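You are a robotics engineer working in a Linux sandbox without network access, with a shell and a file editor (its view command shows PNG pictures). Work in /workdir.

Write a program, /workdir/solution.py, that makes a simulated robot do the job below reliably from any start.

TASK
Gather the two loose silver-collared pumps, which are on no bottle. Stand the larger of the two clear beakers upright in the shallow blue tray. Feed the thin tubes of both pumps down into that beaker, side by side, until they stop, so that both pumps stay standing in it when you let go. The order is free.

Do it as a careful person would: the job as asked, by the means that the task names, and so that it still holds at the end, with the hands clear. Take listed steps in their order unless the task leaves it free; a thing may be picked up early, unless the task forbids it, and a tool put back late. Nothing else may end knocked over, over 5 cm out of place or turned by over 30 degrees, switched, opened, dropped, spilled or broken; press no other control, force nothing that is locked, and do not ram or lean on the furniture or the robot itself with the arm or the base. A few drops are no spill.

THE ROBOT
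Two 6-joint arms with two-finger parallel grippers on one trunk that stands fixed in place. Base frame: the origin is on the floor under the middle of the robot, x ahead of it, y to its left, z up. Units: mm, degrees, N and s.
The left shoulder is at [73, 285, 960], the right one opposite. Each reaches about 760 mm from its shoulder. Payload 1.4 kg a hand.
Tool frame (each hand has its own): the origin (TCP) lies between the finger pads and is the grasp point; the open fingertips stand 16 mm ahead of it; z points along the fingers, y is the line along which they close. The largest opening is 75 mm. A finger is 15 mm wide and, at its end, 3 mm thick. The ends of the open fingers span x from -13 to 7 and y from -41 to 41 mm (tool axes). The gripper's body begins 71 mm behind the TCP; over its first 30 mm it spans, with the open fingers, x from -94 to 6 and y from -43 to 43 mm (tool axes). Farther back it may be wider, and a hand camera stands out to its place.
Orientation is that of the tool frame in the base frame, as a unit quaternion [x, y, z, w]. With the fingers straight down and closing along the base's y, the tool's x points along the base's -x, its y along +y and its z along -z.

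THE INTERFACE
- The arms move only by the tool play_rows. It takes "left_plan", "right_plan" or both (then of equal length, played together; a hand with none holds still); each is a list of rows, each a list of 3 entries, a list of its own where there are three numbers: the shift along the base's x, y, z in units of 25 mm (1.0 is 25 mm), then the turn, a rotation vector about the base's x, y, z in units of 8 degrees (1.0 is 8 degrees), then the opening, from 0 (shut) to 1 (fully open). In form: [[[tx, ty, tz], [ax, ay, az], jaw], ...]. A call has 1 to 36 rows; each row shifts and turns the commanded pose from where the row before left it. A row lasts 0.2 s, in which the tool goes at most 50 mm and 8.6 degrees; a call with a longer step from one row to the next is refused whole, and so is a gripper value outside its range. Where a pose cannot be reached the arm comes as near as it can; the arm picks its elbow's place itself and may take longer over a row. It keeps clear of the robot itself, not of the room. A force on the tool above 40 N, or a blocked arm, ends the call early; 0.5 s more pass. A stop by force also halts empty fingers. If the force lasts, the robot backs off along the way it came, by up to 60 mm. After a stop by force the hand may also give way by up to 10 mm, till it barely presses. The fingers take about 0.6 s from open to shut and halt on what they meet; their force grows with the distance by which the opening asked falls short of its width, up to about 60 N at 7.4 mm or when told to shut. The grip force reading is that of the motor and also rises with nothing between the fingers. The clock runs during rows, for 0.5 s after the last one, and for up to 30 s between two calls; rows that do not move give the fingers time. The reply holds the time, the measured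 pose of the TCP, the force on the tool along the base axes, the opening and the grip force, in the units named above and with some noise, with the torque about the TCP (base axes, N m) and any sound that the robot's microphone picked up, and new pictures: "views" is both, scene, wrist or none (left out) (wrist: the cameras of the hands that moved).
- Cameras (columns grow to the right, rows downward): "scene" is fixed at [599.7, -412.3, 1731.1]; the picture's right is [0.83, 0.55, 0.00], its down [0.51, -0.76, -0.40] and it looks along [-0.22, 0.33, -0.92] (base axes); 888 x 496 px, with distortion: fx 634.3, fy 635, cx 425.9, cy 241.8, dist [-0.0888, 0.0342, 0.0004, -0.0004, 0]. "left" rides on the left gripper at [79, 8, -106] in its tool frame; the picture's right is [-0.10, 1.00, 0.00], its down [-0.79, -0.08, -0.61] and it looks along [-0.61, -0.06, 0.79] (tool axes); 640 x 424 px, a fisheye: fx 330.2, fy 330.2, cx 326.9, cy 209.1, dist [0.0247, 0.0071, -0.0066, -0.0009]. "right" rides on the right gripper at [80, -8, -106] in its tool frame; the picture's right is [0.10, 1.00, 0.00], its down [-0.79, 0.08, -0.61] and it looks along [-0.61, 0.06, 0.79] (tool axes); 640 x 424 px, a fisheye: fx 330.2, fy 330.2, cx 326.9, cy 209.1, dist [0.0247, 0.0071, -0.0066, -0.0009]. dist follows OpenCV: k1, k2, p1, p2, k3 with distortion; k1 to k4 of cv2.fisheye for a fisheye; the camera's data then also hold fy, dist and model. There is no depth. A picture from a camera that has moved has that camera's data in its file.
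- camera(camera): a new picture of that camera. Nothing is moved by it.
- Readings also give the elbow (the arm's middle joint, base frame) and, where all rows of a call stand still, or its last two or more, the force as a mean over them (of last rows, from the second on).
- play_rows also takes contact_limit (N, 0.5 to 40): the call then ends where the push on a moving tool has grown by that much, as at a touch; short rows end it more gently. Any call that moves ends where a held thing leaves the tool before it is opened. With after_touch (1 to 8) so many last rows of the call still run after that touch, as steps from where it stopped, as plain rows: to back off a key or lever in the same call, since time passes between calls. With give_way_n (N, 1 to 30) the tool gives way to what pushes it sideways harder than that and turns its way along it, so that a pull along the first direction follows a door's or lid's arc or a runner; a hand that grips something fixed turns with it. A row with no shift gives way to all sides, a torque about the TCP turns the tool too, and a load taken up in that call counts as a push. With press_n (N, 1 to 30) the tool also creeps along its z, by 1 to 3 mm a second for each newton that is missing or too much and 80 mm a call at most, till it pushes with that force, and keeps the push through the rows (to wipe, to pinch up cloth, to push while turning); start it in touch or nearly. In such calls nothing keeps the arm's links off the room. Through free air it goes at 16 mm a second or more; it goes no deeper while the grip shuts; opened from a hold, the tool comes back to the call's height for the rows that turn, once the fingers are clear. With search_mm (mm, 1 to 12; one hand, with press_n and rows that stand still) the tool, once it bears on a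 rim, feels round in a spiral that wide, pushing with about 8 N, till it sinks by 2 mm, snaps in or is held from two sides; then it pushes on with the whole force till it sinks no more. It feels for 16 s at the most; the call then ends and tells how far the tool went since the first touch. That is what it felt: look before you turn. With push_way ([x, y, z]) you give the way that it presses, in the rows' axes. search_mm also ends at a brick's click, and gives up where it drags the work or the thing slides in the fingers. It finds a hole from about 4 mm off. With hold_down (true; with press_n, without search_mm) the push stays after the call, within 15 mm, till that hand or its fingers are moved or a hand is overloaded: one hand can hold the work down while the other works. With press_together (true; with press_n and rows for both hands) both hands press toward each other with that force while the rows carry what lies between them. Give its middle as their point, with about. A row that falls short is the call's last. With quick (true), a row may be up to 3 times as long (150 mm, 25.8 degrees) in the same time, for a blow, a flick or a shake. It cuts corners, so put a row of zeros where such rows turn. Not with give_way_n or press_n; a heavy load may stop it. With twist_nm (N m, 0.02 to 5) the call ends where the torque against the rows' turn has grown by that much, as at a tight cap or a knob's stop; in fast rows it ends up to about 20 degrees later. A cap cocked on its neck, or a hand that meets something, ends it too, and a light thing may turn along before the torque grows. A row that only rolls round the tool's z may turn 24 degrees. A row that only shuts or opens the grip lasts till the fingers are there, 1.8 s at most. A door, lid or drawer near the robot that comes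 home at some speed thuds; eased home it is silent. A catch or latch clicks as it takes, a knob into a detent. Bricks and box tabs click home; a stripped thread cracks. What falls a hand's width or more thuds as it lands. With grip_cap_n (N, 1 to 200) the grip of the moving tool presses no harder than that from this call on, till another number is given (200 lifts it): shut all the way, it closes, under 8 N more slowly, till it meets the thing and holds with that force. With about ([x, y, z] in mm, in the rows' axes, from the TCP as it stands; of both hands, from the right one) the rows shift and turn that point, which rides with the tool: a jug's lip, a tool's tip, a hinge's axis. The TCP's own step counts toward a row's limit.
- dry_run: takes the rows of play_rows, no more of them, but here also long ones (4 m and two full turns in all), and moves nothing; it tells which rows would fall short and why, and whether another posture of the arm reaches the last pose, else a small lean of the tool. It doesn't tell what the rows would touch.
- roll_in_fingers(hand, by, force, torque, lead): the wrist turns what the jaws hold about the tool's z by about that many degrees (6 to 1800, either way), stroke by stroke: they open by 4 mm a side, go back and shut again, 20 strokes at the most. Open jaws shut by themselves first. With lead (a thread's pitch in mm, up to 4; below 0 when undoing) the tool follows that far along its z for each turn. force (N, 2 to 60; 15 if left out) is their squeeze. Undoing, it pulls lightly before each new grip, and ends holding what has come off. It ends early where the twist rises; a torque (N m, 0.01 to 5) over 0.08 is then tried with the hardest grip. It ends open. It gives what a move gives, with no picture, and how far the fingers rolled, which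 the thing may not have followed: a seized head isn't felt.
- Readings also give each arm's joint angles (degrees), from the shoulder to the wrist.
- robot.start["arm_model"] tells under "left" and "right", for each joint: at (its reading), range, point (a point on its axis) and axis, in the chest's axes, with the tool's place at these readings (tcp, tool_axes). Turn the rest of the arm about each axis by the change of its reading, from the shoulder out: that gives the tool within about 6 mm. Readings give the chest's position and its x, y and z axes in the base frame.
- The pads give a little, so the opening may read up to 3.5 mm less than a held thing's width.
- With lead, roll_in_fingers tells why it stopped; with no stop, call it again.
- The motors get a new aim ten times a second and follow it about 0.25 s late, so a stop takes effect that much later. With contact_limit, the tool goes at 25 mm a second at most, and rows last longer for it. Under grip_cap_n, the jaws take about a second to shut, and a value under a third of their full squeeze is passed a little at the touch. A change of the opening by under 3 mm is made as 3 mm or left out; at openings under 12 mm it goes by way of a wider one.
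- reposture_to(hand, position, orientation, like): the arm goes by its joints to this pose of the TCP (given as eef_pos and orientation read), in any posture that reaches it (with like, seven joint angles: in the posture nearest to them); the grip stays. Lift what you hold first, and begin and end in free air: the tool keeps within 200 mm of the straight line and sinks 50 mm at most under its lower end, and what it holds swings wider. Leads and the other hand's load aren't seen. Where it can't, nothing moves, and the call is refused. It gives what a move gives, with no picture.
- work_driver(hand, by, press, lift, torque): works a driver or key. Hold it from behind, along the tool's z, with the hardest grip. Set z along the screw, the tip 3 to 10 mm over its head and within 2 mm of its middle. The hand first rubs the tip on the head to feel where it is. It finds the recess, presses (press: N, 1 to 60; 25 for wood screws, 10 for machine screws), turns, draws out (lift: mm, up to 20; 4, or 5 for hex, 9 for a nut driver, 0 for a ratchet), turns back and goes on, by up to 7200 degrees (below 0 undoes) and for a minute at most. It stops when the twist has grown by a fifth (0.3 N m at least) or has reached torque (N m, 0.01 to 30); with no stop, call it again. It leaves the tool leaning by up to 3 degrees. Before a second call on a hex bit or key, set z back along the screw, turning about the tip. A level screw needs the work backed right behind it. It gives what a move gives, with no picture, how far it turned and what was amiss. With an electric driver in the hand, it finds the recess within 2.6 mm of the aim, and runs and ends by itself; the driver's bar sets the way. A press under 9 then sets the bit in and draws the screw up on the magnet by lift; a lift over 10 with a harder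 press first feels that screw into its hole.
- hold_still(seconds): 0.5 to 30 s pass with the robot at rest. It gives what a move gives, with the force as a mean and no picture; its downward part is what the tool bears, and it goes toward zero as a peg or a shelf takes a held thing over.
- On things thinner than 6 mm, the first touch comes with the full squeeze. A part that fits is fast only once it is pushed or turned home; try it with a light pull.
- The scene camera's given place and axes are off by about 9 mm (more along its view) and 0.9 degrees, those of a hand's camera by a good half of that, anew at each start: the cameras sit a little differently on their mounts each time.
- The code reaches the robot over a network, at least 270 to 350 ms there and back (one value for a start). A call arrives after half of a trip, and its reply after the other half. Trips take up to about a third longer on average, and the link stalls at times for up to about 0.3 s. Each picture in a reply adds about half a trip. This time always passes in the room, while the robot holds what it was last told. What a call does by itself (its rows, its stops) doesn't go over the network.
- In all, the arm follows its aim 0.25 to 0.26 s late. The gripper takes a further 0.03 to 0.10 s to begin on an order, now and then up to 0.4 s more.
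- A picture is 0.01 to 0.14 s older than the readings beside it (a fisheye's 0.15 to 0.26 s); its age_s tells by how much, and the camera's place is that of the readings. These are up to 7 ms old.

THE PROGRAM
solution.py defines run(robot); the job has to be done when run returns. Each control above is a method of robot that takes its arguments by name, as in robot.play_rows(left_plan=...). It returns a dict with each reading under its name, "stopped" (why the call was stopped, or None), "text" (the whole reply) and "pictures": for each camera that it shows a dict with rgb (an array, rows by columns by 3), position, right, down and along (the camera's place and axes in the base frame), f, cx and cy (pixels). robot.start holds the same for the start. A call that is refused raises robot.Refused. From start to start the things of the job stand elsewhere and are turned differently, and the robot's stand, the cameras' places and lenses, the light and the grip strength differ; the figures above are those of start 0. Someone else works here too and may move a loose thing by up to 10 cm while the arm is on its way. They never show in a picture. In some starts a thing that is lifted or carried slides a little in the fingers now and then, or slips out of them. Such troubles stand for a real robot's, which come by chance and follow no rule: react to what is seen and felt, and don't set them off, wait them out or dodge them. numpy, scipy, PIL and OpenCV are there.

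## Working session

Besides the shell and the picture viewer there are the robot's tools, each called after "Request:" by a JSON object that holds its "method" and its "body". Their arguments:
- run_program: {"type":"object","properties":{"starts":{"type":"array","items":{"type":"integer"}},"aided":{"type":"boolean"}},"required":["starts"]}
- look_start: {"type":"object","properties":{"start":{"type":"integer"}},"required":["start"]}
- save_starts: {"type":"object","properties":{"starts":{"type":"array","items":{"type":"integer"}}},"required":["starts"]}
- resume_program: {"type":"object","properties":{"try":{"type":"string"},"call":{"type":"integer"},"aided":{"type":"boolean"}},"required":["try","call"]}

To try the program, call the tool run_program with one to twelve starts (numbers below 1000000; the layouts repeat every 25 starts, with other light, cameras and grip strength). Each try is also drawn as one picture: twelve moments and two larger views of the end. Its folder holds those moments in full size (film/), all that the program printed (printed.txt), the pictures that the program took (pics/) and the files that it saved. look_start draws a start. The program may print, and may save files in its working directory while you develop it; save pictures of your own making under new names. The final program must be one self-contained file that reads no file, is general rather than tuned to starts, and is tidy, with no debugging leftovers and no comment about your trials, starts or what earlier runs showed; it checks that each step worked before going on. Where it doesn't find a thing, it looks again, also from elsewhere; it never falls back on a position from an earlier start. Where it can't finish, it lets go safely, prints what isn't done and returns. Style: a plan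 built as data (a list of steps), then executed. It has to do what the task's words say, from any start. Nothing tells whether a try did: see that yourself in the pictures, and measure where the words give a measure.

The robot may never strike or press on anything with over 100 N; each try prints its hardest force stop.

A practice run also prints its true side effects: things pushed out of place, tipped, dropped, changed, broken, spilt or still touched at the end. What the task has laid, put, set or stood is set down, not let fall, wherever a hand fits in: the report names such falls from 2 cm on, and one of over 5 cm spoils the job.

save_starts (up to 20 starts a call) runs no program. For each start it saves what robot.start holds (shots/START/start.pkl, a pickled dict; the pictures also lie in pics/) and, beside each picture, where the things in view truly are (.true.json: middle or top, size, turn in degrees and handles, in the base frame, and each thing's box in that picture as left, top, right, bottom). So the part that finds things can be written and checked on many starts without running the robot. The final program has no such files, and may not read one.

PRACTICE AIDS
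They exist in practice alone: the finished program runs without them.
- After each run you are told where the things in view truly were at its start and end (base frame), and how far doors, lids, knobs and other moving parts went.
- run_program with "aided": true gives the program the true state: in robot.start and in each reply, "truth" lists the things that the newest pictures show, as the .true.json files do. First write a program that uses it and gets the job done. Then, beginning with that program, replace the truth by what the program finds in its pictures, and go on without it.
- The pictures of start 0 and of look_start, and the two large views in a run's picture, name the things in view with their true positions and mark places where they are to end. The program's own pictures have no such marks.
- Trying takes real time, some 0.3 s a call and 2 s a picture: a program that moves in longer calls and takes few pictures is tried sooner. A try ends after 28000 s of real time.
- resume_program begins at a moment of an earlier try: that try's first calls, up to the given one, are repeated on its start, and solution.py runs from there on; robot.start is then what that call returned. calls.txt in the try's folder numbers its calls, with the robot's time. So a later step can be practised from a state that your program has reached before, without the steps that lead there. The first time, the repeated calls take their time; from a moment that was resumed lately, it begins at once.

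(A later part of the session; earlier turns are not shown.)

View /workdir/tmp/m1.png

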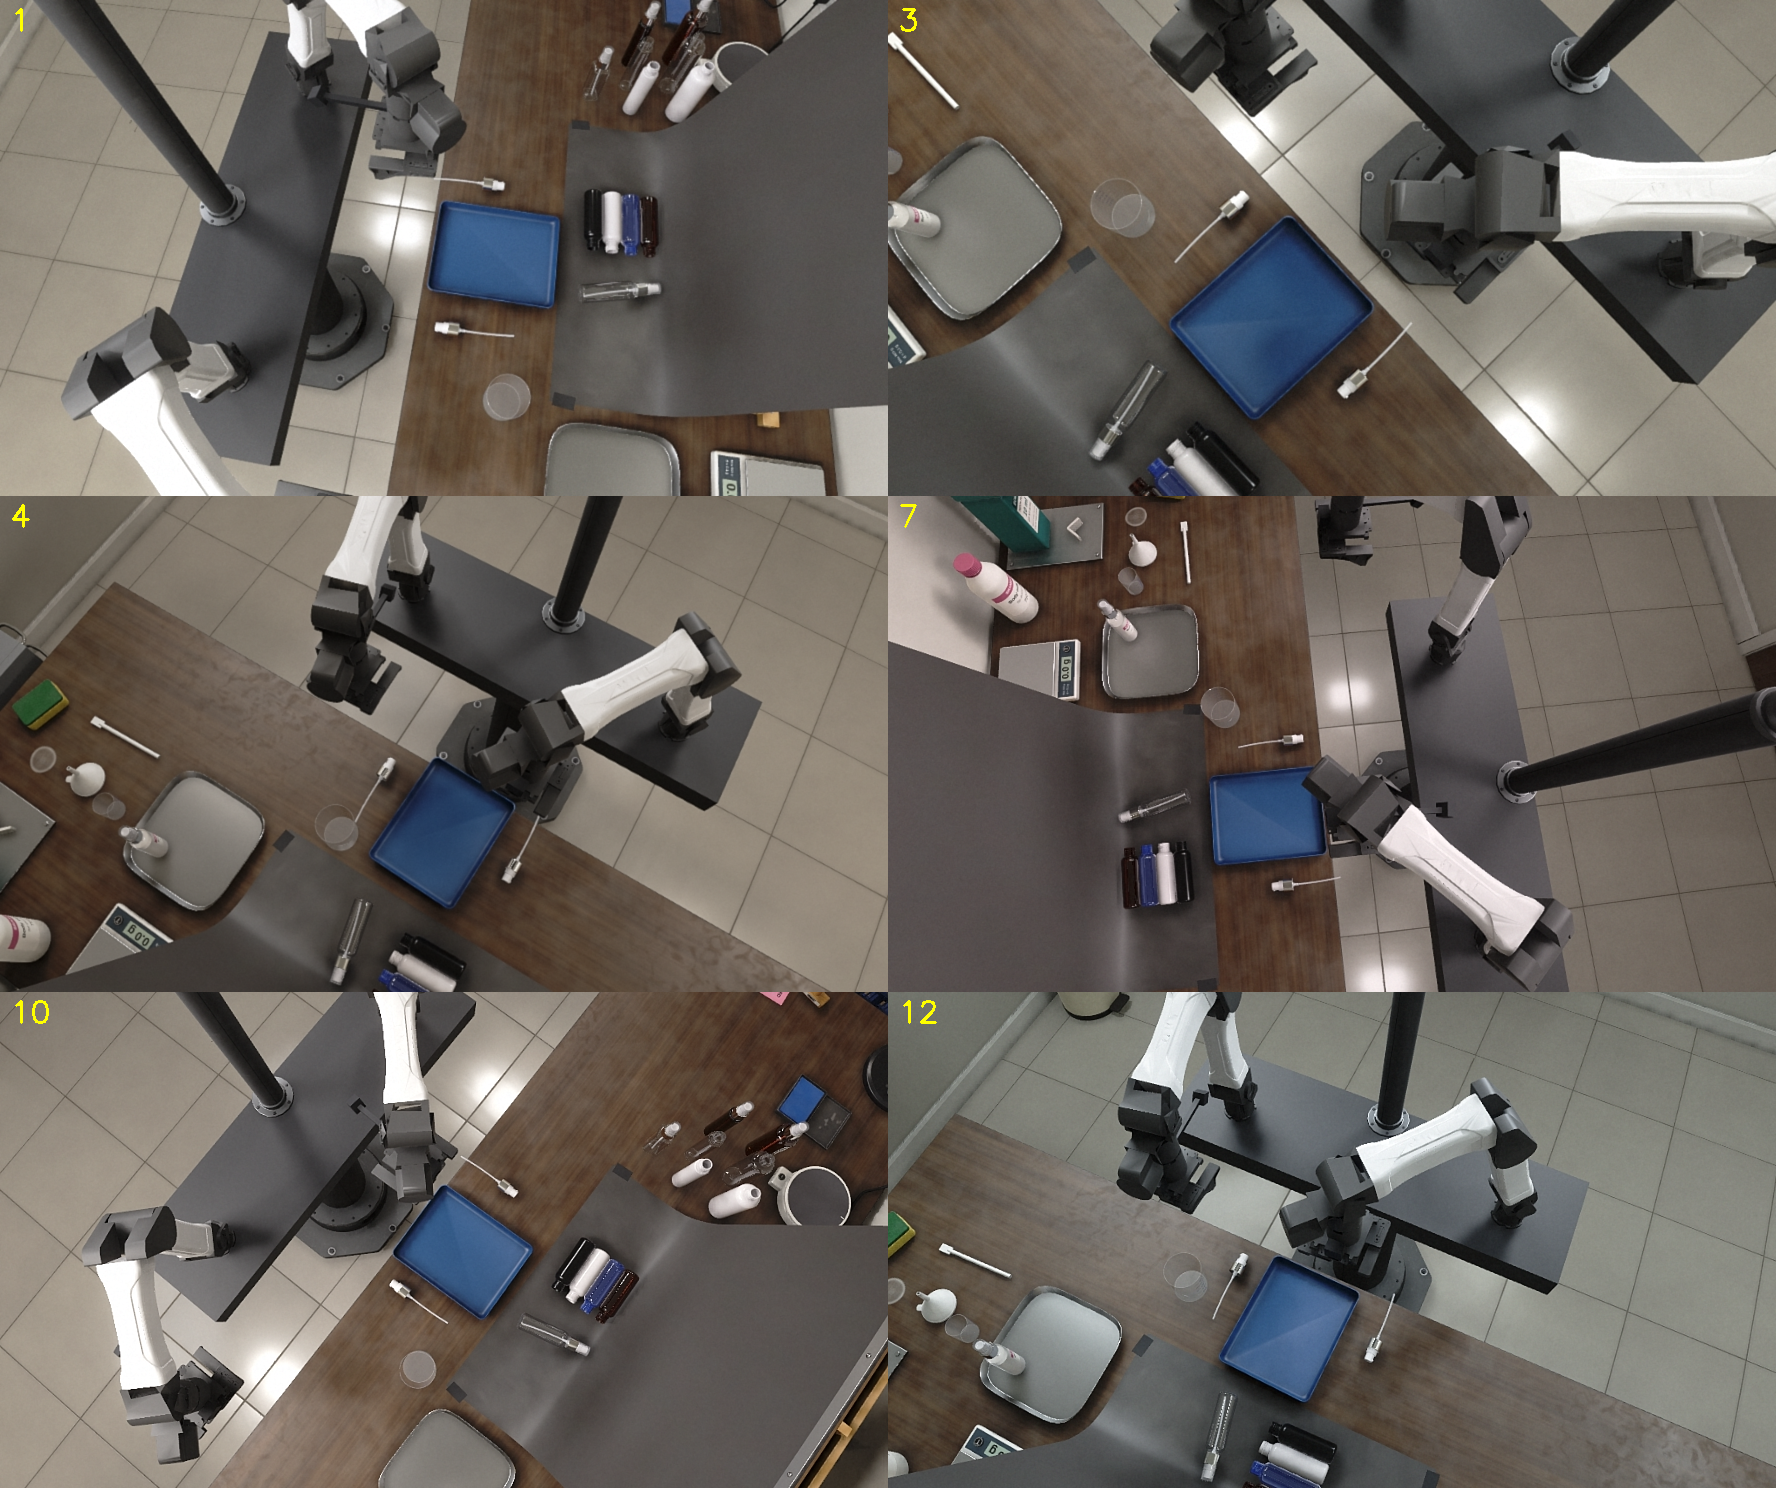

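View /workdir/tmp/m2.png

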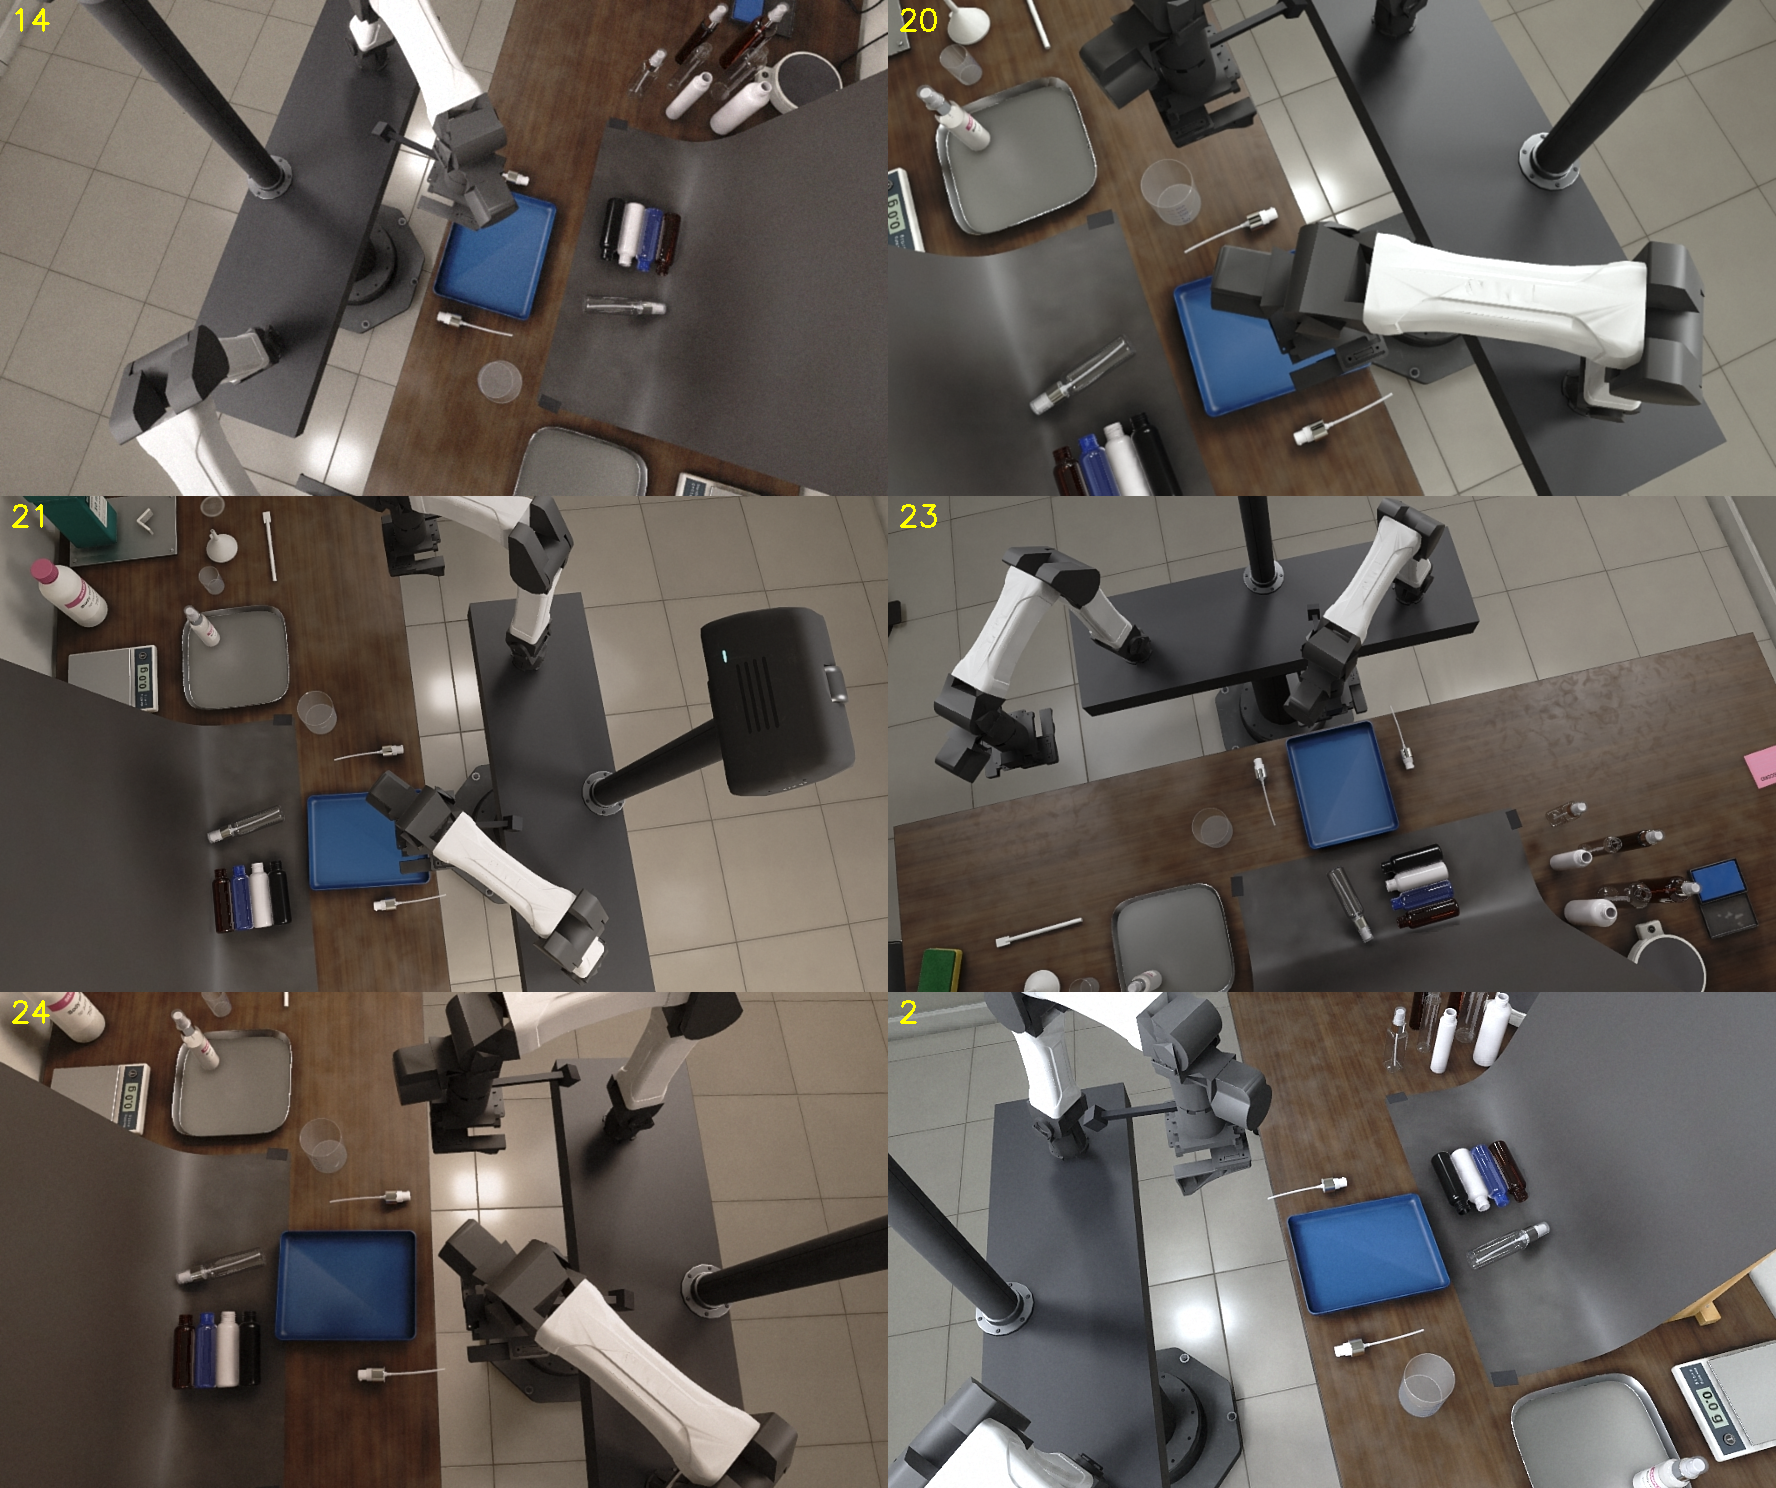

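```bash
cd /workdir
cat > tmp/kin.py <<'E'
import numpy as np,pickle
from scipy.spatial.transform import Rotation as Rot
def rot(v): return Rot.from_rotvec(v).as_matrix()
def rodr(a,t):
    K=np.array([[0,-a[2],a[1]],[a[2],0,-a[0]],[-a[1],a[0],0]])
    return np.eye(3)+np.sin(t)*K+(1-np.cos(t))*K@K
class Arm:
    def __init__(s,start,hand):
        m=start['arm_model'][hand]
        s.idx=[i for i in range(7) if np.linalg.norm(m['axis'][i])>.5]
        C=np.array(start['chest axes']).T; c=np.array(start['chest position'])
        s.at=np.array(m['at'])[s.idx]; s.rng=np.array(m['range'])[s.idx]
        s.pt=np.array(m['point'])[s.idx]@C.T+c; s.ax=np.array(m['axis'])[s.idx]@C.T
        s.ax/=np.linalg.norm(s.ax,axis=1)[:,None]
        s.tcp=C@np.array(m['tcp'])+c; s.R=C@np.array(m['tool_axes']).T
    def fk(s,q,full=False):
        R=np.eye(3);t=np.zeros(3);P=[];A=[]
        for p,a,d in zip(s.pt,s.ax,np.radians(q-s.at)):
            P.append(R@p+t);A.append(R@a)
            r=rodr(a,d); t=t+R@(p-r@p); R=R@r
        if full: return R@s.tcp+t,R@s.R,np.array(P),np.array(A)
        return R@s.tcp+t,R@s.R
    def ik(s,p,R,q0,it=60):
        q=np.array(q0,float)
        for k in range(it):
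            pp,RR,P,A=s.fk(q,True)
            e=np.r_[p-pp,200*Rot.from_matrix(R@RR.T).as_rotvec()]
            if np.linalg.norm(e)<.1: break
            J=np.vstack([np.cross(A,pp-P).T,200*A.T])
            dq=np.degrees(np.linalg.solve(J.T@J+100*np.eye(6),J.T@e))
            dq*=min(1,20/np.abs(dq).max())
            q=np.clip(q+dq,s.rng[:,0],s.rng[:,1])
        return q,np.linalg.norm(e)
    def margin(s,q): return np.minimum(q-s.rng[:,0],s.rng[:,1]-q).min()
R0=np.array([[-1,0,0],[0,1,0],[0,0,-1.]])
def ori(yaw,pitch,roll=0):
    # pitch>0: fingers point forward (camera under); yaw about vertical
    return rot([0,0,np.radians(yaw)])@rot([0,-np.radians(pitch),0])@rot([np.radians(roll),0,0])@R0
E
cat > tmp/k1.py <<'E'
import sys; sys.path.insert(0,'tmp')
from kin import *
np.set_printoptions(precision=0,suppress=True,linewidth=200)
s=pickle.load(open('shots/0/start.pkl','rb'))
L=Arm(s,'left');Rr=Arm(s,'right')
for i in [1,4,20]:
    t=pickle.load(open(f'shots/{i}/start.pkl','rb'))
    for h,a in (('left',L),('right',Rr)):
        q=np.array(t[h+'_joint angles'])[a.idx]
        print(a.fk(q)[0],t[h+'_eef_pos'])
def best(a,p,R):
    out=[]
    for r in (-90,0,90):
        q0=a.at.copy(); q0[5]=r; q0[0]=a.at[0]*0.3; q0[1]=50;q0[3]=40
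        q,e=a.ik(np.array(p,float),R,q0)
        if e<1: out.append((a.margin(q),q))
    return max(out,key=lambda x:x[0]) if out else (-1,None)
print('pump2 left arm')
for p in [(410,110,793),(510,110,793),(410,210,793),(460,160,793)]:
    for pitch in (20,10,0,-10,-20,-30,-40):
        print(p,pitch,*best(L,p,ori(0,pitch)))
print('pump1 right arm')
for p in [(360,-200,793),(460,-200,793),(360,-100,793),(460,-150,793)]:
    for pitch in (0,20,40,50,60,70,80):
        print(p,pitch,*best(Rr,p,ori(0,pitch)))
E
python3 tmp/k1.py
```

```text
[ 264.   64. 1020.] [264.3, 64.3, 1019.9]
[ 226. -505.  975.] [225.5, -504.6, 974.9]
[316. 101. 976.] [316.9, 101.5, 976.1]
[ 322. -226. 1001.] [322.4, -226.1, 1001.1]
[315. 106. 976.] [315.0, 106.0, 976.2]
[ 340. -200.  976.] [340.3, -200.7, 975.4]
pump2 left arm
(410, 110, 793) 20 65.65822271968524 [ 30.  32. 108.  22. 100.  28.]
(410, 110, 793) 10 51.63965917068876 [28. 38. 97. 36. 95. 27.]
(410, 110, 793) 0 37.53629873385413 [26. 46. 83. 50. 90. 26.]
(410, 110, 793) -10 22.7540831188212 [24. 56. 68. 65. 86. 24.]
(410, 110, 793) -20 5.976888436140925 [23. 68. 49. 82. 82. 22.]
(410, 110, 793) -30 -1 None
(410, 110, 793) -40 -1 None
(510, 110, 793) 20 53.34551189622345 [24. 49. 78. 35. 98. 22.]
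(510, 110, 793) 10 34.933724758362615 [22. 58. 59. 53. 94. 22.]
(510, 110, 793) 0 8.519616197058951 [21. 77. 23. 79. 90. 21.]
(510, 110, 793) -10 -1 None
(510, 110, 793) -20 -1 None
(510, 110, 793) -30 -1 None
(510, 110, 793) -40 -1 None
(410, 210, 793) 20 55.28225818443255 [ 15.  25. 120.  16.  95.  14.]
(410, 210, 793) 10 57.27974397925326 [ 14.  32. 108.  31.  92.  14.]
(410, 210, 793) 0 42.84920837942101 [13. 40. 95. 45. 90. 13.]
(410, 210, 793) -10 28.38668084326666 [12. 49. 81. 60. 88. 12.]
(410, 210, 793) -20 13.311266314290222 [11. 59. 66. 75. 86. 11.]
(410, 210, 793) -30 -1 None
(410, 210, 793) -40 -1 None
(460, 160, 793) 20 64.19356560034679 [ 20.  36. 101.  24.  97.  19.]
(460, 160, 793) 10 48.368874279878106 [19. 43. 88. 40. 93. 18.]
(460, 160, 793) 0 32.146221778659076 [18. 52. 72. 56. 90. 18.]
(460, 160, 793) -10 14.092427069713807 [17. 64. 51. 74. 87. 16.]
(460, 160, 793) -20 -1 None
(460, 160, 793) -30 -1 None
(460, 160, 793) -40 -1 None
pump1 right arm
(360, -200, 793) 0 48.89972825178658 [ 16.  31. 110.  39.  90.  16.]
(360, -200, 793) 20 43.76013380341274 [ 19.  17. 131.  12.  97.  18.]
(360, -200, 793) 40 24.08551747103502 [ 24.  10. 151. -19. 105.  19.]
(360, -200, 793) 50 15.482373277526506 [ 26.  12. 160. -39. 110.  18.]
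(360, -200, 793) 60 8.595138348821934 [ 29.  21. 166. -64. 115.  16.]
(360, -200, 793) 70 -1 None
(360, -200, 793) 80 -1 None
(460, -200, 793) 0 34.25751446959812 [13. 50. 76. 54. 90. 13.]
(460, -200, 793) 20 66.38537947802368 [ 15.  34. 105.  22.  95.  14.]
(460, -200, 793) 40 46.738488934060285 [ 17.  25. 128. -12. 101.  13.]
(460, -200, 793) 50 37.293171226882095 [ 18.  25. 138. -31. 104.  12.]
(460, -200, 793) 60 29.801991613986957 [ 20.  29. 145. -53. 107.  10.]
(460, -200, 793) 70 11.714252281148916 [ 21.  38. 150. -76. 110.   8.]
(460, -200, 793) 80 -1 None
(360, -100, 793) 0 43.76993229467821 [30. 38. 97. 44. 90. 30.]
(360, -100, 793) 20 56.61434287155913 [ 35.  26. 118.  19. 101.  33.]
(360, -100, 793) 40 38.687789638013356 [ 41.  19. 136.  -8. 115.  34.]
(360, -100, 793) 50 31.079376527641642 [ 45.  20. 144. -24. 123.  33.]
(360, -100, 793) 60 24.793263703736926 [ 48.  24. 150. -44. 130.  29.]
(360, -100, 793) 70 20.193835994051454 [ 52.  34. 154. -68. 137.  23.]
(360, -100, 793) 80 -1 None
(460, -150, 793) 0 31.477438683322575 [19. 53. 70. 57. 90. 19.]
(460, -150, 793) 20 63.53765652742052 [ 21.  37. 100.  24.  97.  20.]
(460, -150, 793) 40 51.87481201711172 [ 25.  28. 123.  -8. 106.  19.]
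(460, -150, 793) 50 42.54487025336235 [ 26.  28. 132. -27. 110.  18.]
(460, -150, 793) 60 35.119061094325275 [ 28.  31. 140. -47. 114.  15.]
(460, -150, 793) 70 17.959772330459714 [ 30.  38. 145. -70. 118.  11.]
(460, -150, 793) 80 -1 None
```

```bash
cd /workdir; cat > tmp/k2.py <<'E'
import sys; sys.path.insert(0,'tmp')
from kin import *
np.set_printoptions(precision=0,suppress=True,linewidth=200)
s=pickle.load(open('shots/0/start.pkl','rb'))
L=Arm(s,'left');Rr=Arm(s,'right')
def best(a,p,R):
    out=[]
    for r in (-90,0,90):
      for w in (40,140):
        q0=a.at.copy(); q0[5]=r; q0[0]=25; q0[1]=40;q0[2]=90;q0[3]=20;q0[4]=w
        q,e=a.ik(np.array(p,float),R,q0,30)
        if e<1: out.append((round(a.margin(q)),q))
    return max(out,key=lambda x:x[0]) if out else (-1,None)
for name,a in (('L',L),('R',Rr)):
  for c in [(430,40),(540,-40)]:
    for phi in (100,90,75,60,-40,-50,-60,-75,-90):
        r=[]
        for yaw in range(-180,180,20):
            m=min(best(a,(*c,z),ori(yaw,phi))[0] for z in (900,1000))
            r.append('  .' if m<0 else '%3d'%m)
        print(name,c,'%4d'%phi,' '.join(r))
print(' '*17,' '.join('%3d'%(y/10) for y in range(-180,180,20)))
E
time python3 tmp/k2.py
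```

```text
L (430, 40)  100   .   .   .   .   .   .   .   .   .   .   .   .   .   .   .   .   .   .
L (430, 40)   90   .   .   .   .   2   9   2   .   .   5  12   .   .   .   .   .   .   .
L (430, 40)   75   .   .   .   .  14  30  36  31  33  41  20   .   .   .   .   .   .   .
L (430, 40)   60   .   .   .   .  28  41  48  43  45  49  34   3   .   .   .   .   .   .
L (430, 40)  -40   .   5   7   .   .   .   .   .   .   .   .   .   .  19   .   .   .   .
L (430, 40)  -50   .   5   8   .   .   .   .   .   .   .   .   .   .  20   .   .   .   .
L (430, 40)  -60   .   1   8   .   .   .   .   .   .   .   .   .   .  21   .   .   .   .
L (430, 40)  -75   .   .   .   .   .   .   .   .   .   .   .   .   .  13   .   .   .   .
L (430, 40)  -90   .   .   .   .   .   .   .   .   .   .   .   .   .   .   .   .   .   .
L (540, -40)  100   .   .   .   .   .   5   4   2   3   5   1   .   .   .   .   .   .   .
L (540, -40)   90   .   .   .   .   7  29  23  19  21  26  17   .   .   .   .   .   .   .
L (540, -40)   75   .   .   .   .  16  34  54  48  50  44  24   .   .   .   .   .   .   .
L (540, -40)   60   .   .   .   .   .  43  62  78  71  51  14   .   .   .   .   .   .   .
L (540, -40)  -40   .   .   .   .   .   .   .   .   .   .   .   .   .   .   .   .   .   .
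L (540, -40)  -50   .   .   .   .   .   .   .   .   .   .   .   .   .   .   .   .   .   .
L (540, -40)  -60   .   .   .   .   .   .   .   .   .   .   .   .   .   .   .   .   .   .
L (540, -40)  -75   .   .   .   .   .   .   .   .   .   .   .   .   .   .   .   .   .   .
L (540, -40)  -90   .   .   .   .   .   .   .   .   .   .   .   .   .   .   .   .   .   .
R (430, 40)  100   .   .   .   .   .   .   .   .   .   .   .   .   .   .   .   .   .   .
R (430, 40)   90   .   .   .   .   .   .   .   .   6  15   9   6   8  13  12   .   .   .
R (430, 40)   75   .   .   .   .   .   .   .   .  16  34  43  38  41  40  20   .   .   .
R (430, 40)   60   .   .   .   .   .   .   .   .  30  44  60  56  58  48  33   .   .   .
R (430, 40)  -40   .   .   .   .   .   6   .   .   .   .   .   .   .   .   .   .   .  13
R (430, 40)  -50   .   .   .   .   .   5   .   .   .   .   .   .   .   .   .   .   .  13
R (430, 40)  -60   .   .   .   .   .   2   .   .   .   .   .   .   .   .   .   .   .  12
R (430, 40)  -75   .   .   .   .   .   .   .   .   .   .   .   .   .   .   .   .   .   1
R (430, 40)  -90   .   .   .   .   .   .   .   .   .   .   .   .   .   .   .   .   .   .
R (540, -40)  100   .   .   .   .   .   .   .   .   .   .   .   .   .   .   .   .   .   .
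R (540, -40)   90   .   .   .   .   .   .   .   2  24  17  13  13  18  20   .   .   .   .
R (540, -40)   75   .   .   .   .   .   .   .  14  29  50  43  44  48  26   .   .   .   .
R (540, -40)   60   .   .   .   .   .   .   .   .  40  57  68  69  54  37   .   .   .   .
R (540, -40)  -40   .   .   .   .   .   .   .   .   .   .   .   .   .   .   .   .   .   .
R (540, -40)  -50   .   .   .   .   .   .   .   .   .   .   .   .   .   .   .   .   .   .
R (540, -40)  -60   .   .   .   .   .   .   .   .   .   .   .   .   .   .   .   .  12   .
R (540, -40)  -75   .   .   .   .   .   8   .   .   .   .   .   .   .   .   .   .  13   .
R (540, -40)  -90   .   .   .   .   .   .   .   .   .   .   .   .   .   .   .   .   .   .
                  -18 -16 -14 -12 -10  -8  -6  -4  -2   0   2   4   6   8  10  12  14  16
real	0m32.270s
user	0m32.426s
sys	0m0.040s
```

```bash
cd /workdir; mkdir -p dev; cat > dev/lib0.py <<'E'
import numpy as np,pickle,time
from scipy.spatial.transform import Rotation as Rot
np.set_printoptions(precision=1,suppress=True,linewidth=200)
E
sed -n '3,$p' tmp/kin.py >> dev/lib0.py; cat >> dev/lib0.py <<'E'
class Bot:
    def __init__(s,robot):
        s.r=robot; s.last=robot.start; s.log=[]
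        s.arm={h:Arm(robot.start,h) for h in ('left','right')} if 'arm_model' in robot.start else None
        s.cmd={h:s.pose(h) for h in ('left','right')}
        s.jaw={h:robot.start[h+'_grip_width']/75 if robot.start[h+'_grip_force']<3 else 0 for h in ('left','right')}
    def pose(s,h): return np.array(s.last[h+'_eef_pos'],float),Rot.from_quat(s.last[h+'_orientation']).as_matrix()
    def q(s,h): return np.array(s.last[h+'_joint angles'])[[0,1,3,4,5,6]]
    def rows(s,h,path,jaw):
        p,R=s.cmd[h]; out=[]
        for p1,R1 in path:
            out.append([((p1-p)/25).tolist(),(np.degrees(Rot.from_matrix(R1@R.T).as_rotvec())/8).tolist(),float(min(1,jaw))]); p,R=p1,R1
        return out
    def line(s,h,p1,R1,step=30,turn=7):
        p,R=s.cmd[h]; p1=np.array(p1,float); v=Rot.from_matrix(R1@R.T).as_rotvec()
        n=int(max(1,np.ceil(np.linalg.norm(p1-p)/step),np.ceil(np.degrees(np.linalg.norm(v))/turn)))
        return [(p+(p1-p)*k/n,rot(v*k/n)@R) for k in range(1,n+1)]
    def go(s,h,p1=None,R1=None,jaw=None,step=30,turn=7,rest=1,tag='',**kw):
        if p1 is None: p1=s.cmd[h][0]
        if R1 is None: R1=s.cmd[h][1]
        if jaw is not None: s.jaw[h]=jaw
        path=s.line(h,p1,R1,step,turn); path+=[path[-1]]*rest
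        for k in range(0,len(path),36):
            part=path[k:k+36]
            r=s.r.play_rows(**{h+'_plan':s.rows(h,part,s.jaw[h])},**kw); s.last=r
            s.cmd[h]=part[-1]
            if r['stopped']: break
        p,R=s.pose(h)
        print('%s %s t=%.1f cmd'%(tag,h,r['clock']),s.cmd[h][0],'dp',p-s.cmd[h][0],'dR',np.degrees(Rot.from_matrix(R@s.cmd[h][1].T).as_rotvec()),'F',r[h+'_ft_force'],'w',r[h+'_grip_width'],r[h+'_grip_force'],'q',s.q(h),r['stopped'])
        if r['stopped']: s.cmd[h]=(p,R); print(r['text'][:600])
        s.keep(r,tag)
        return r
    def keep(s,r,tag=''):
        s.log.append((tag,dict(r))); pickle.dump(s.log,open('log.pkl','wb'))
    def cam(s,c,tag=''):
        r=s.r.camera(camera=c); s.keep(r,tag); return r
def truth(r,name): return [t for t in r.get('truth',[]) if t['name']==name and 'centre' in t]
E
cat > dev/e1.py <<'E'
def run(robot):
    b=Bot(robot); print(robot.start['truth']); b.keep(robot.start,'start')
    P=sorted([np.array(t['centre']) for t in truth(robot.start,'spare treatment pump')],key=lambda p:p[1])
    B=np.array(truth(robot.start,'large beaker')[0]['centre'])
    r=b.go('left',rest=2); print(r['text']); print(r.keys())
    b.go('left',rest=2)
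    g=P[1]+[55,0,0]
    b.go('left',g+[0,0,150],ori(0,0),views='wrist',tag='p2')
    b.go('left',g+[0,0,150],ori(0,0))
    b.go('left',g+[0,0,80],ori(0,0),views='wrist',tag='p2')
    b.go('left',g+[0,0,35],ori(0,0),views='both',tag='p2')
    b.go('left',g+[0,0,150],ori(0,0))
    b.go('left',[300,350,1000],ori(0,0))
    g=P[0]+[-55,0,0]
    b.go('right',g+[0,0,150],ori(0,0),views='wrist',tag='p1')
    b.go('right',g+[0,0,35],ori(0,0),views='both',tag='p1')
    b.go('right',g+[0,0,150],ori(0,0))
    b.go('right',B+[-30,0,150],ori(0,10),views='wrist',tag='bk')
    b.go('right',B+[0,0,80],ori(0,10),views='both',tag='bk')
    b.go('right',B+[-80,0,100],ori(0,10),views='wrist',tag='bk')
    b.go('right',B+[60,0,100],ori(0,10),views='wrist',tag='bk')
    r=b.cam('scene'); print(r['text'],r.keys())
E
cat dev/lib0.py dev/e1.py > solution.py
```

```text
(no output)
```

Request:
{"method": "run_program", "body": {"starts": [0], "aided": true}}

```text
start 0: the program ran to its end; ended at 31 s after 16 calls; force stops 0; side effects: none; picture: runs/003_start0/film.png
truly, at the start (base frame, mm): large beaker middle [502.0, -284.0, 824.0], turned 2.0 degrees; pump tray top [481.0, -52.0, 784.0], turned 174.0 degrees; spare treatment pump middle [468.0, -200.0, 793.0], turned -90.0 degrees; beaker top [502.0, -284.0, 784.0], turned 2.0 degrees; spare treatment pump middle [403.0, 110.0, 793.0], turned 90.0 degrees; pump tray middle [481.0, -52.0, 791.0], turned 174.0 degrees; second spare pump head middle [475.0, 110.0, 793.0], slid to -0.0 (shut 0.0, open 5.0); first spare pump head middle [395.0, -200.0, 793.0], slid to -0.0 (shut 0.0, open 5.0); round bottle middle [667.0, 61.0, 799.0], turned 2.0 degrees
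truly, at the end (base frame, mm): large beaker middle [502.0, -284.0, 824.0], turned 2.0 degrees; pump tray top [481.0, -52.0, 784.0], turned 174.0 degrees; spare treatment pump middle [468.0, -200.0, 793.0], turned -90.0 degrees; beaker top [502.0, -284.0, 784.0], turned 2.0 degrees; spare treatment pump middle [403.0, 110.0, 793.0], turned 90.0 degrees; first spare pump head middle [395.0, -200.0, 793.0], slid to -0.0 (shut 0.0, open 5.0); round bottle middle [708.0, -84.0, 799.0], turned 103.0 degrees; drip tray middle [725.0, -445.0, 791.0], turned -90.0 degrees; pump tray middle [481.0, -52.0, 791.0], turned 174.0 degrees; clear lotion sample bottle pump head middle [777.0, -497.0, 929.0], slid to -0.0 (shut 0.0, open 5.0); overcap middle [777.0, -497.0, 927.0], turned -90.0 degrees; treatment pump middle [777.0, -497.0, 857.0], turned -90.0 degrees; treatment pump middle [718.0, -81.0, 799.0], turned 103.0 degrees; lotion sample bottle middle [777.0, -497.0, 846.0], turned -90.0 degrees; clear round bottle pump head middle [789.0, -65.0, 799.0], slid to -0.0 (shut 0.0, open 5.0); overcap middle [787.0, -65.0, 799.0], turned 103.0 degrees
truly, parts that move: second spare pump head slides from 0 (shut) to 5 (open) mm: -0 at the start, -0 to -0 on the way, -0 at the end; first spare pump head slides from 0 (shut) to 5 (open) mm: -0 at the start, -0 to -0 on the way, -0 at the end; clear square bottle pump head slides from 0 (shut) to 5 (open) mm: -0 at the start, -0 to -0 on the way, -0 at the end; clear lotion sample bottle pump head slides from 0 (shut) to 5 (open) mm: -0 at the start, -0 to -0 on the way, -0 at the end; clear round bottle pump head slides from 0 (shut) to 5 (open) mm: -0 at the start, -0 to -0 on the way, -0 at the end
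rque', 'left_grip_width', 'left_grip_force', 'left_joint angles', 'left_elbow', 'right_eef_pos', 'right_orientation', 'right_ft_force', 'right_mean force', 'right_wrist_torque', 'right_grip_width', 'right_grip_force', 'right_joint angles', 'right_elbow', "left joints allow a turn about the tool's z of", 'chest position', 'chest axes', 'truth', 'pictures'])
 left t=2.7 cmd [272.7   6.6 976.6] dp [0.  0.1 0. ] dR [-0.   0.   0.1] F [-0.5, 0.2, 0.7] w 74.9 0.0 q [48.9 26.4 72.6 80.7 90.1 48.6] None
p2 left t=5.2 cmd [458. 110. 943.] dp [-23.9 -13.6   5.9] dR [ 0.1 -0.5  0.1] F [-1.8, 0.7, -1.1] w 74.9 0.0 q [26.  48.3 43.1 88.2 90.2 26.1] None
 left t=6.6 cmd [458. 110. 943.] dp [-23.8 -13.6   5.8] dR [ 0.1 -0.5  0.1] F [-2.6, 0.9, -0.6] w 74.9 0.1 q [26.  48.3 43.1 88.2 90.2 26.1] None
p2 left t=8.2 cmd [458. 110. 873.] dp [-21.8 -14.8   3.4] dR [-0.  -0.6  0.1] F [3.2, -1.7, 0.5] w 74.9 0.0 q [26.1 47.3 61.5 70.7 90.2 26.2] None
p2 left t=9.8 cmd [458. 110. 828.] dp [-21.3 -15.   10.8] dR [-0.3 -1.1  0.1] F [1.8, -0.3, 1.6] w 74.9 0.0 q [26.1 48.3 68.2 62.4 90.2 26.1] None
 left t=12.0 cmd [458. 110. 943.] dp [-24.6 -12.6   1.3] dR [ 0.2  0.  -0. ] F [1.4, -1.1, 1.2] w 74.9 0.1 q [26.  48.3 44.3 87.5 90.2 26. ] None
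 left t=15.1 cmd [ 300.  350. 1000.] dp [-19.8 -13.4   0.1] dR [ 0.5 -0.3  0.1] F [2.8, -0.8, 1.1] w 74.9 0.0 q [ -7.7  -1.4 101.3  79.7  90.3  -7.6] None
p1 right t=18.7 cmd [ 413. -200.  943.] dp [-2.4 -0.2  1. ] dR [ 0.3 -0.5  0.3] F [-5.3, -2.2, -2.1] w 74.9 0.0 q [14.1 30.2 74.4 74.9 89.8 13.9] None
p1 right t=20.7 cmd [ 413. -200.  828.] dp [ 3.6 -0.5  5.1] dR [ 0.3 -0.7  0. ] F [-1.6, 0.6, 1.7] w 74.9 0.1 q [13.9 36.6 90.1 52.6 89.8 13.9] None
 right t=22.9 cmd [ 413. -200.  943.] dp [-2.4 -1.6 -8.8] dR [0.  0.9 0. ] F [0.1, 0.1, -1.5] w 74.9 0.1 q [13.9 31.7 74.5 74.7 89.8 13.9] None
bk right t=24.7 cmd [ 472. -284.  974.] dp [-1.6 -2.1  0.9] dR [ 0.  -0.4 -0.1] F [-5.3, -0.2, -0.9] w 74.9 0.0 q [ 1.9 32.2 63.3 74.  90.4  1.9] None
bk right t=26.5 cmd [ 502. -284.  904.] dp [ 1.4 -1.4  5. ] dR [ 0.  -0.8 -0.1] F [-1.6, -0.1, 1.5] w 74.9 0.0 q [ 1.8 40.1 65.7 63.5 90.4  1.9] None
bk right t=28.5 cmd [ 422. -284.  924.] dp [ 1.  -2.1 -2.5] dR [-0.1  0.4  0.2] F [5.3, -1.8, 0.0] w 74.9 0.1 q [ 2.1 21.7 91.1 57.6 90.4  1.9] None
bk right t=30.6 cmd [ 562. -284.  924.] dp [-6.   1.2 -0.5] dR [ 0.1 -1.3  0. ] F [0.9, 1.2, -2.0] w 74.9 0.0 q [ 1.9 64.6 17.2 86.9 90.3  1.9] None
taken dict_keys(['stopped', 'text', 'taken', 'truth', 'pictures'])
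```

```bash
cd /workdir; ls runs/003_start0 runs/003_start0/pics; sed -n 2,26p runs/003_start0/printed.txt | cut -c1-400; cat runs/003_start0/calls.txt | cut -c1-200 | head -5
```

```text
runs/003_start0:
calls.txt
film
film.png
log.pkl
pics
printed.txt
solution.py

runs/003_start0/pics:
000_left.json
000_left.png
000_right.json
000_right.png
000_scene.json
000_scene.png
003_left.json
003_left.png
006_left.json
006_left.png
007_left.json
007_left.png
007_scene.json
007_scene.png
011_right.json
011_right.png
012_right.json
012_right.png
012_scene.json
012_scene.png
014_right.json
014_right.png
015_right.json
015_right.png
015_scene.json
015_scene.png
016_right.json
016_right.png
017_right.json
017_right.png
018_scene.json
018_scene.png
 left t=1.3 cmd [272.7   6.6 976.6] dp [0.  0.1 0. ] dR [-0.   0.   0.1] F [-0.7, 1.1, 0.3] w 74.9 0.1 q [48.9 26.4 72.6 80.7 90.1 48.6] None
clock: 1.3
left_eef_pos: [272.7, 6.7, 976.6]
left_orientation: [0.002, 1.0, -0.001, 0.003]
left_ft_force: [-0.7, 1.1, 0.3]
left_mean force: [0.15, -0.11, -0.15]
left_wrist_torque: [-0.05, -0.01, -0.02]
left_grip_width: 74.9
left_grip_force: 0.1
left_joint angles: [48.9, 26.4, 0.0, 72.6, 80.7, 90.1, 48.6]
left_elbow: [149.8, 196.1, 1196.0]
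right_eef_pos: [207.9, -516.0, 1003.6]
right_orientation: [0.001, 1.0, -0.007, -0.003]
right_ft_force: [0.1, 0.4, -0.2]
right_mean force: [0.24, -0.04, 0.24]
right_wrist_torque: [-0.02, 0.0, 0.01]
right_grip_width: 74.9
right_grip_force: 0.0
right_joint angles: [-48.0, 3.4, 0.0, 95.8, 80.4, 90.7, -47.9]
right_elbow: [84.0, -327.0, 1224.0]
left joints allow a turn about the tool's z of: [170.0, -70.0]
chest position: [-0.1, 0.2, 960.1]
chest axes: [[1.0, 0.0, 0.0], [0.0, 1.0, 0.0], [0.0, 0.0, 1.0]]
dict_keys(['stopped', 'text', 'clock', 'left_eef_pos', 'left_orientation', 'left_ft_force', 'left_mean force', 'left_wrist_torque', 'left_grip_width', 'left_grip_force', 'left_joint angles', 'left_elbow', 'right_eef_pos', 'right_orientation', 'right_ft_force', 'right_mean force', 'right_wrist_torque', 'right_grip_width', 'right_grip_force', 'right_joint angles', 'right_elbow', "left joints allow a
 left t=2.7 cmd [272.7   6.6 976.6] dp [0.  0.1 0. ] dR [-0.   0.   0.1] F [-0.5, 0.2, 0.7] w 74.9 0.0 q [48.9 26.4 72.6 80.7 90.1 48.6] None
1 1.3 s play_rows
2 2.7 s play_rows
3 5.2 s play_rows
4 6.6 s play_rows
5 8.2 s play_rows
```

View /workdir/runs/003_start0/film.png

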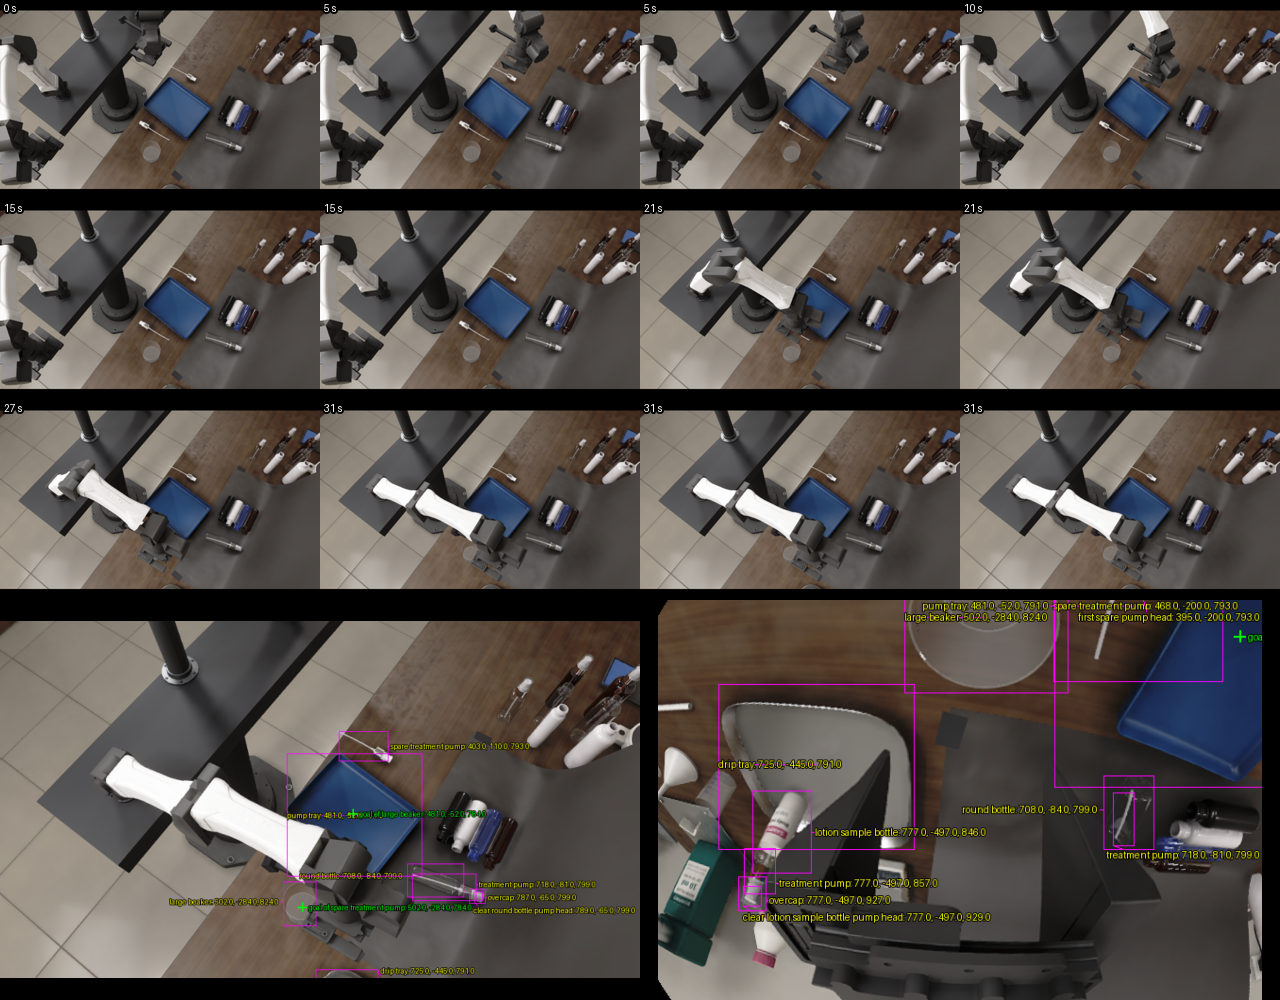

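```bash
cd /workdir; cat > tmp/mg.py <<'E'
import sys,cv2,numpy as np,os
# mg.py out cols scale files...
out,cols,sc=sys.argv[1],int(sys.argv[2]),float(sys.argv[3])
ims=[]
for f in sys.argv[4:]:
    im=cv2.imread(f); im=cv2.resize(im,None,fx=sc,fy=sc,interpolation=cv2.INTER_CUBIC if sc>1 else cv2.INTER_AREA)
    cv2.putText(im,os.path.basename(f)[:-4],(5,18),0,.6,(0,255,255),1); ims.append(im)
H=max(i.shape[0] for i in ims);W=max(i.shape[1] for i in ims)
ims=[cv2.copyMakeBorder(i,0,H-i.shape[0],0,W-i.shape[1],0) for i in ims]
while len(ims)%cols: ims.append(ims[0]*0)
cv2.imwrite(out,np.vstack([np.hstack(ims[k:k+cols]) for k in range(0,len(ims),cols)]))
E
cd runs/003_start0/pics; python3 /workdir/tmp/mg.py /workdir/tmp/a.png 3 1 003_left.png 006_left.png 007_left.png 011_right.png 012_right.png 014_right.png 015_right.png 016_right.png 017_right.png
```

```text
(no output)
```

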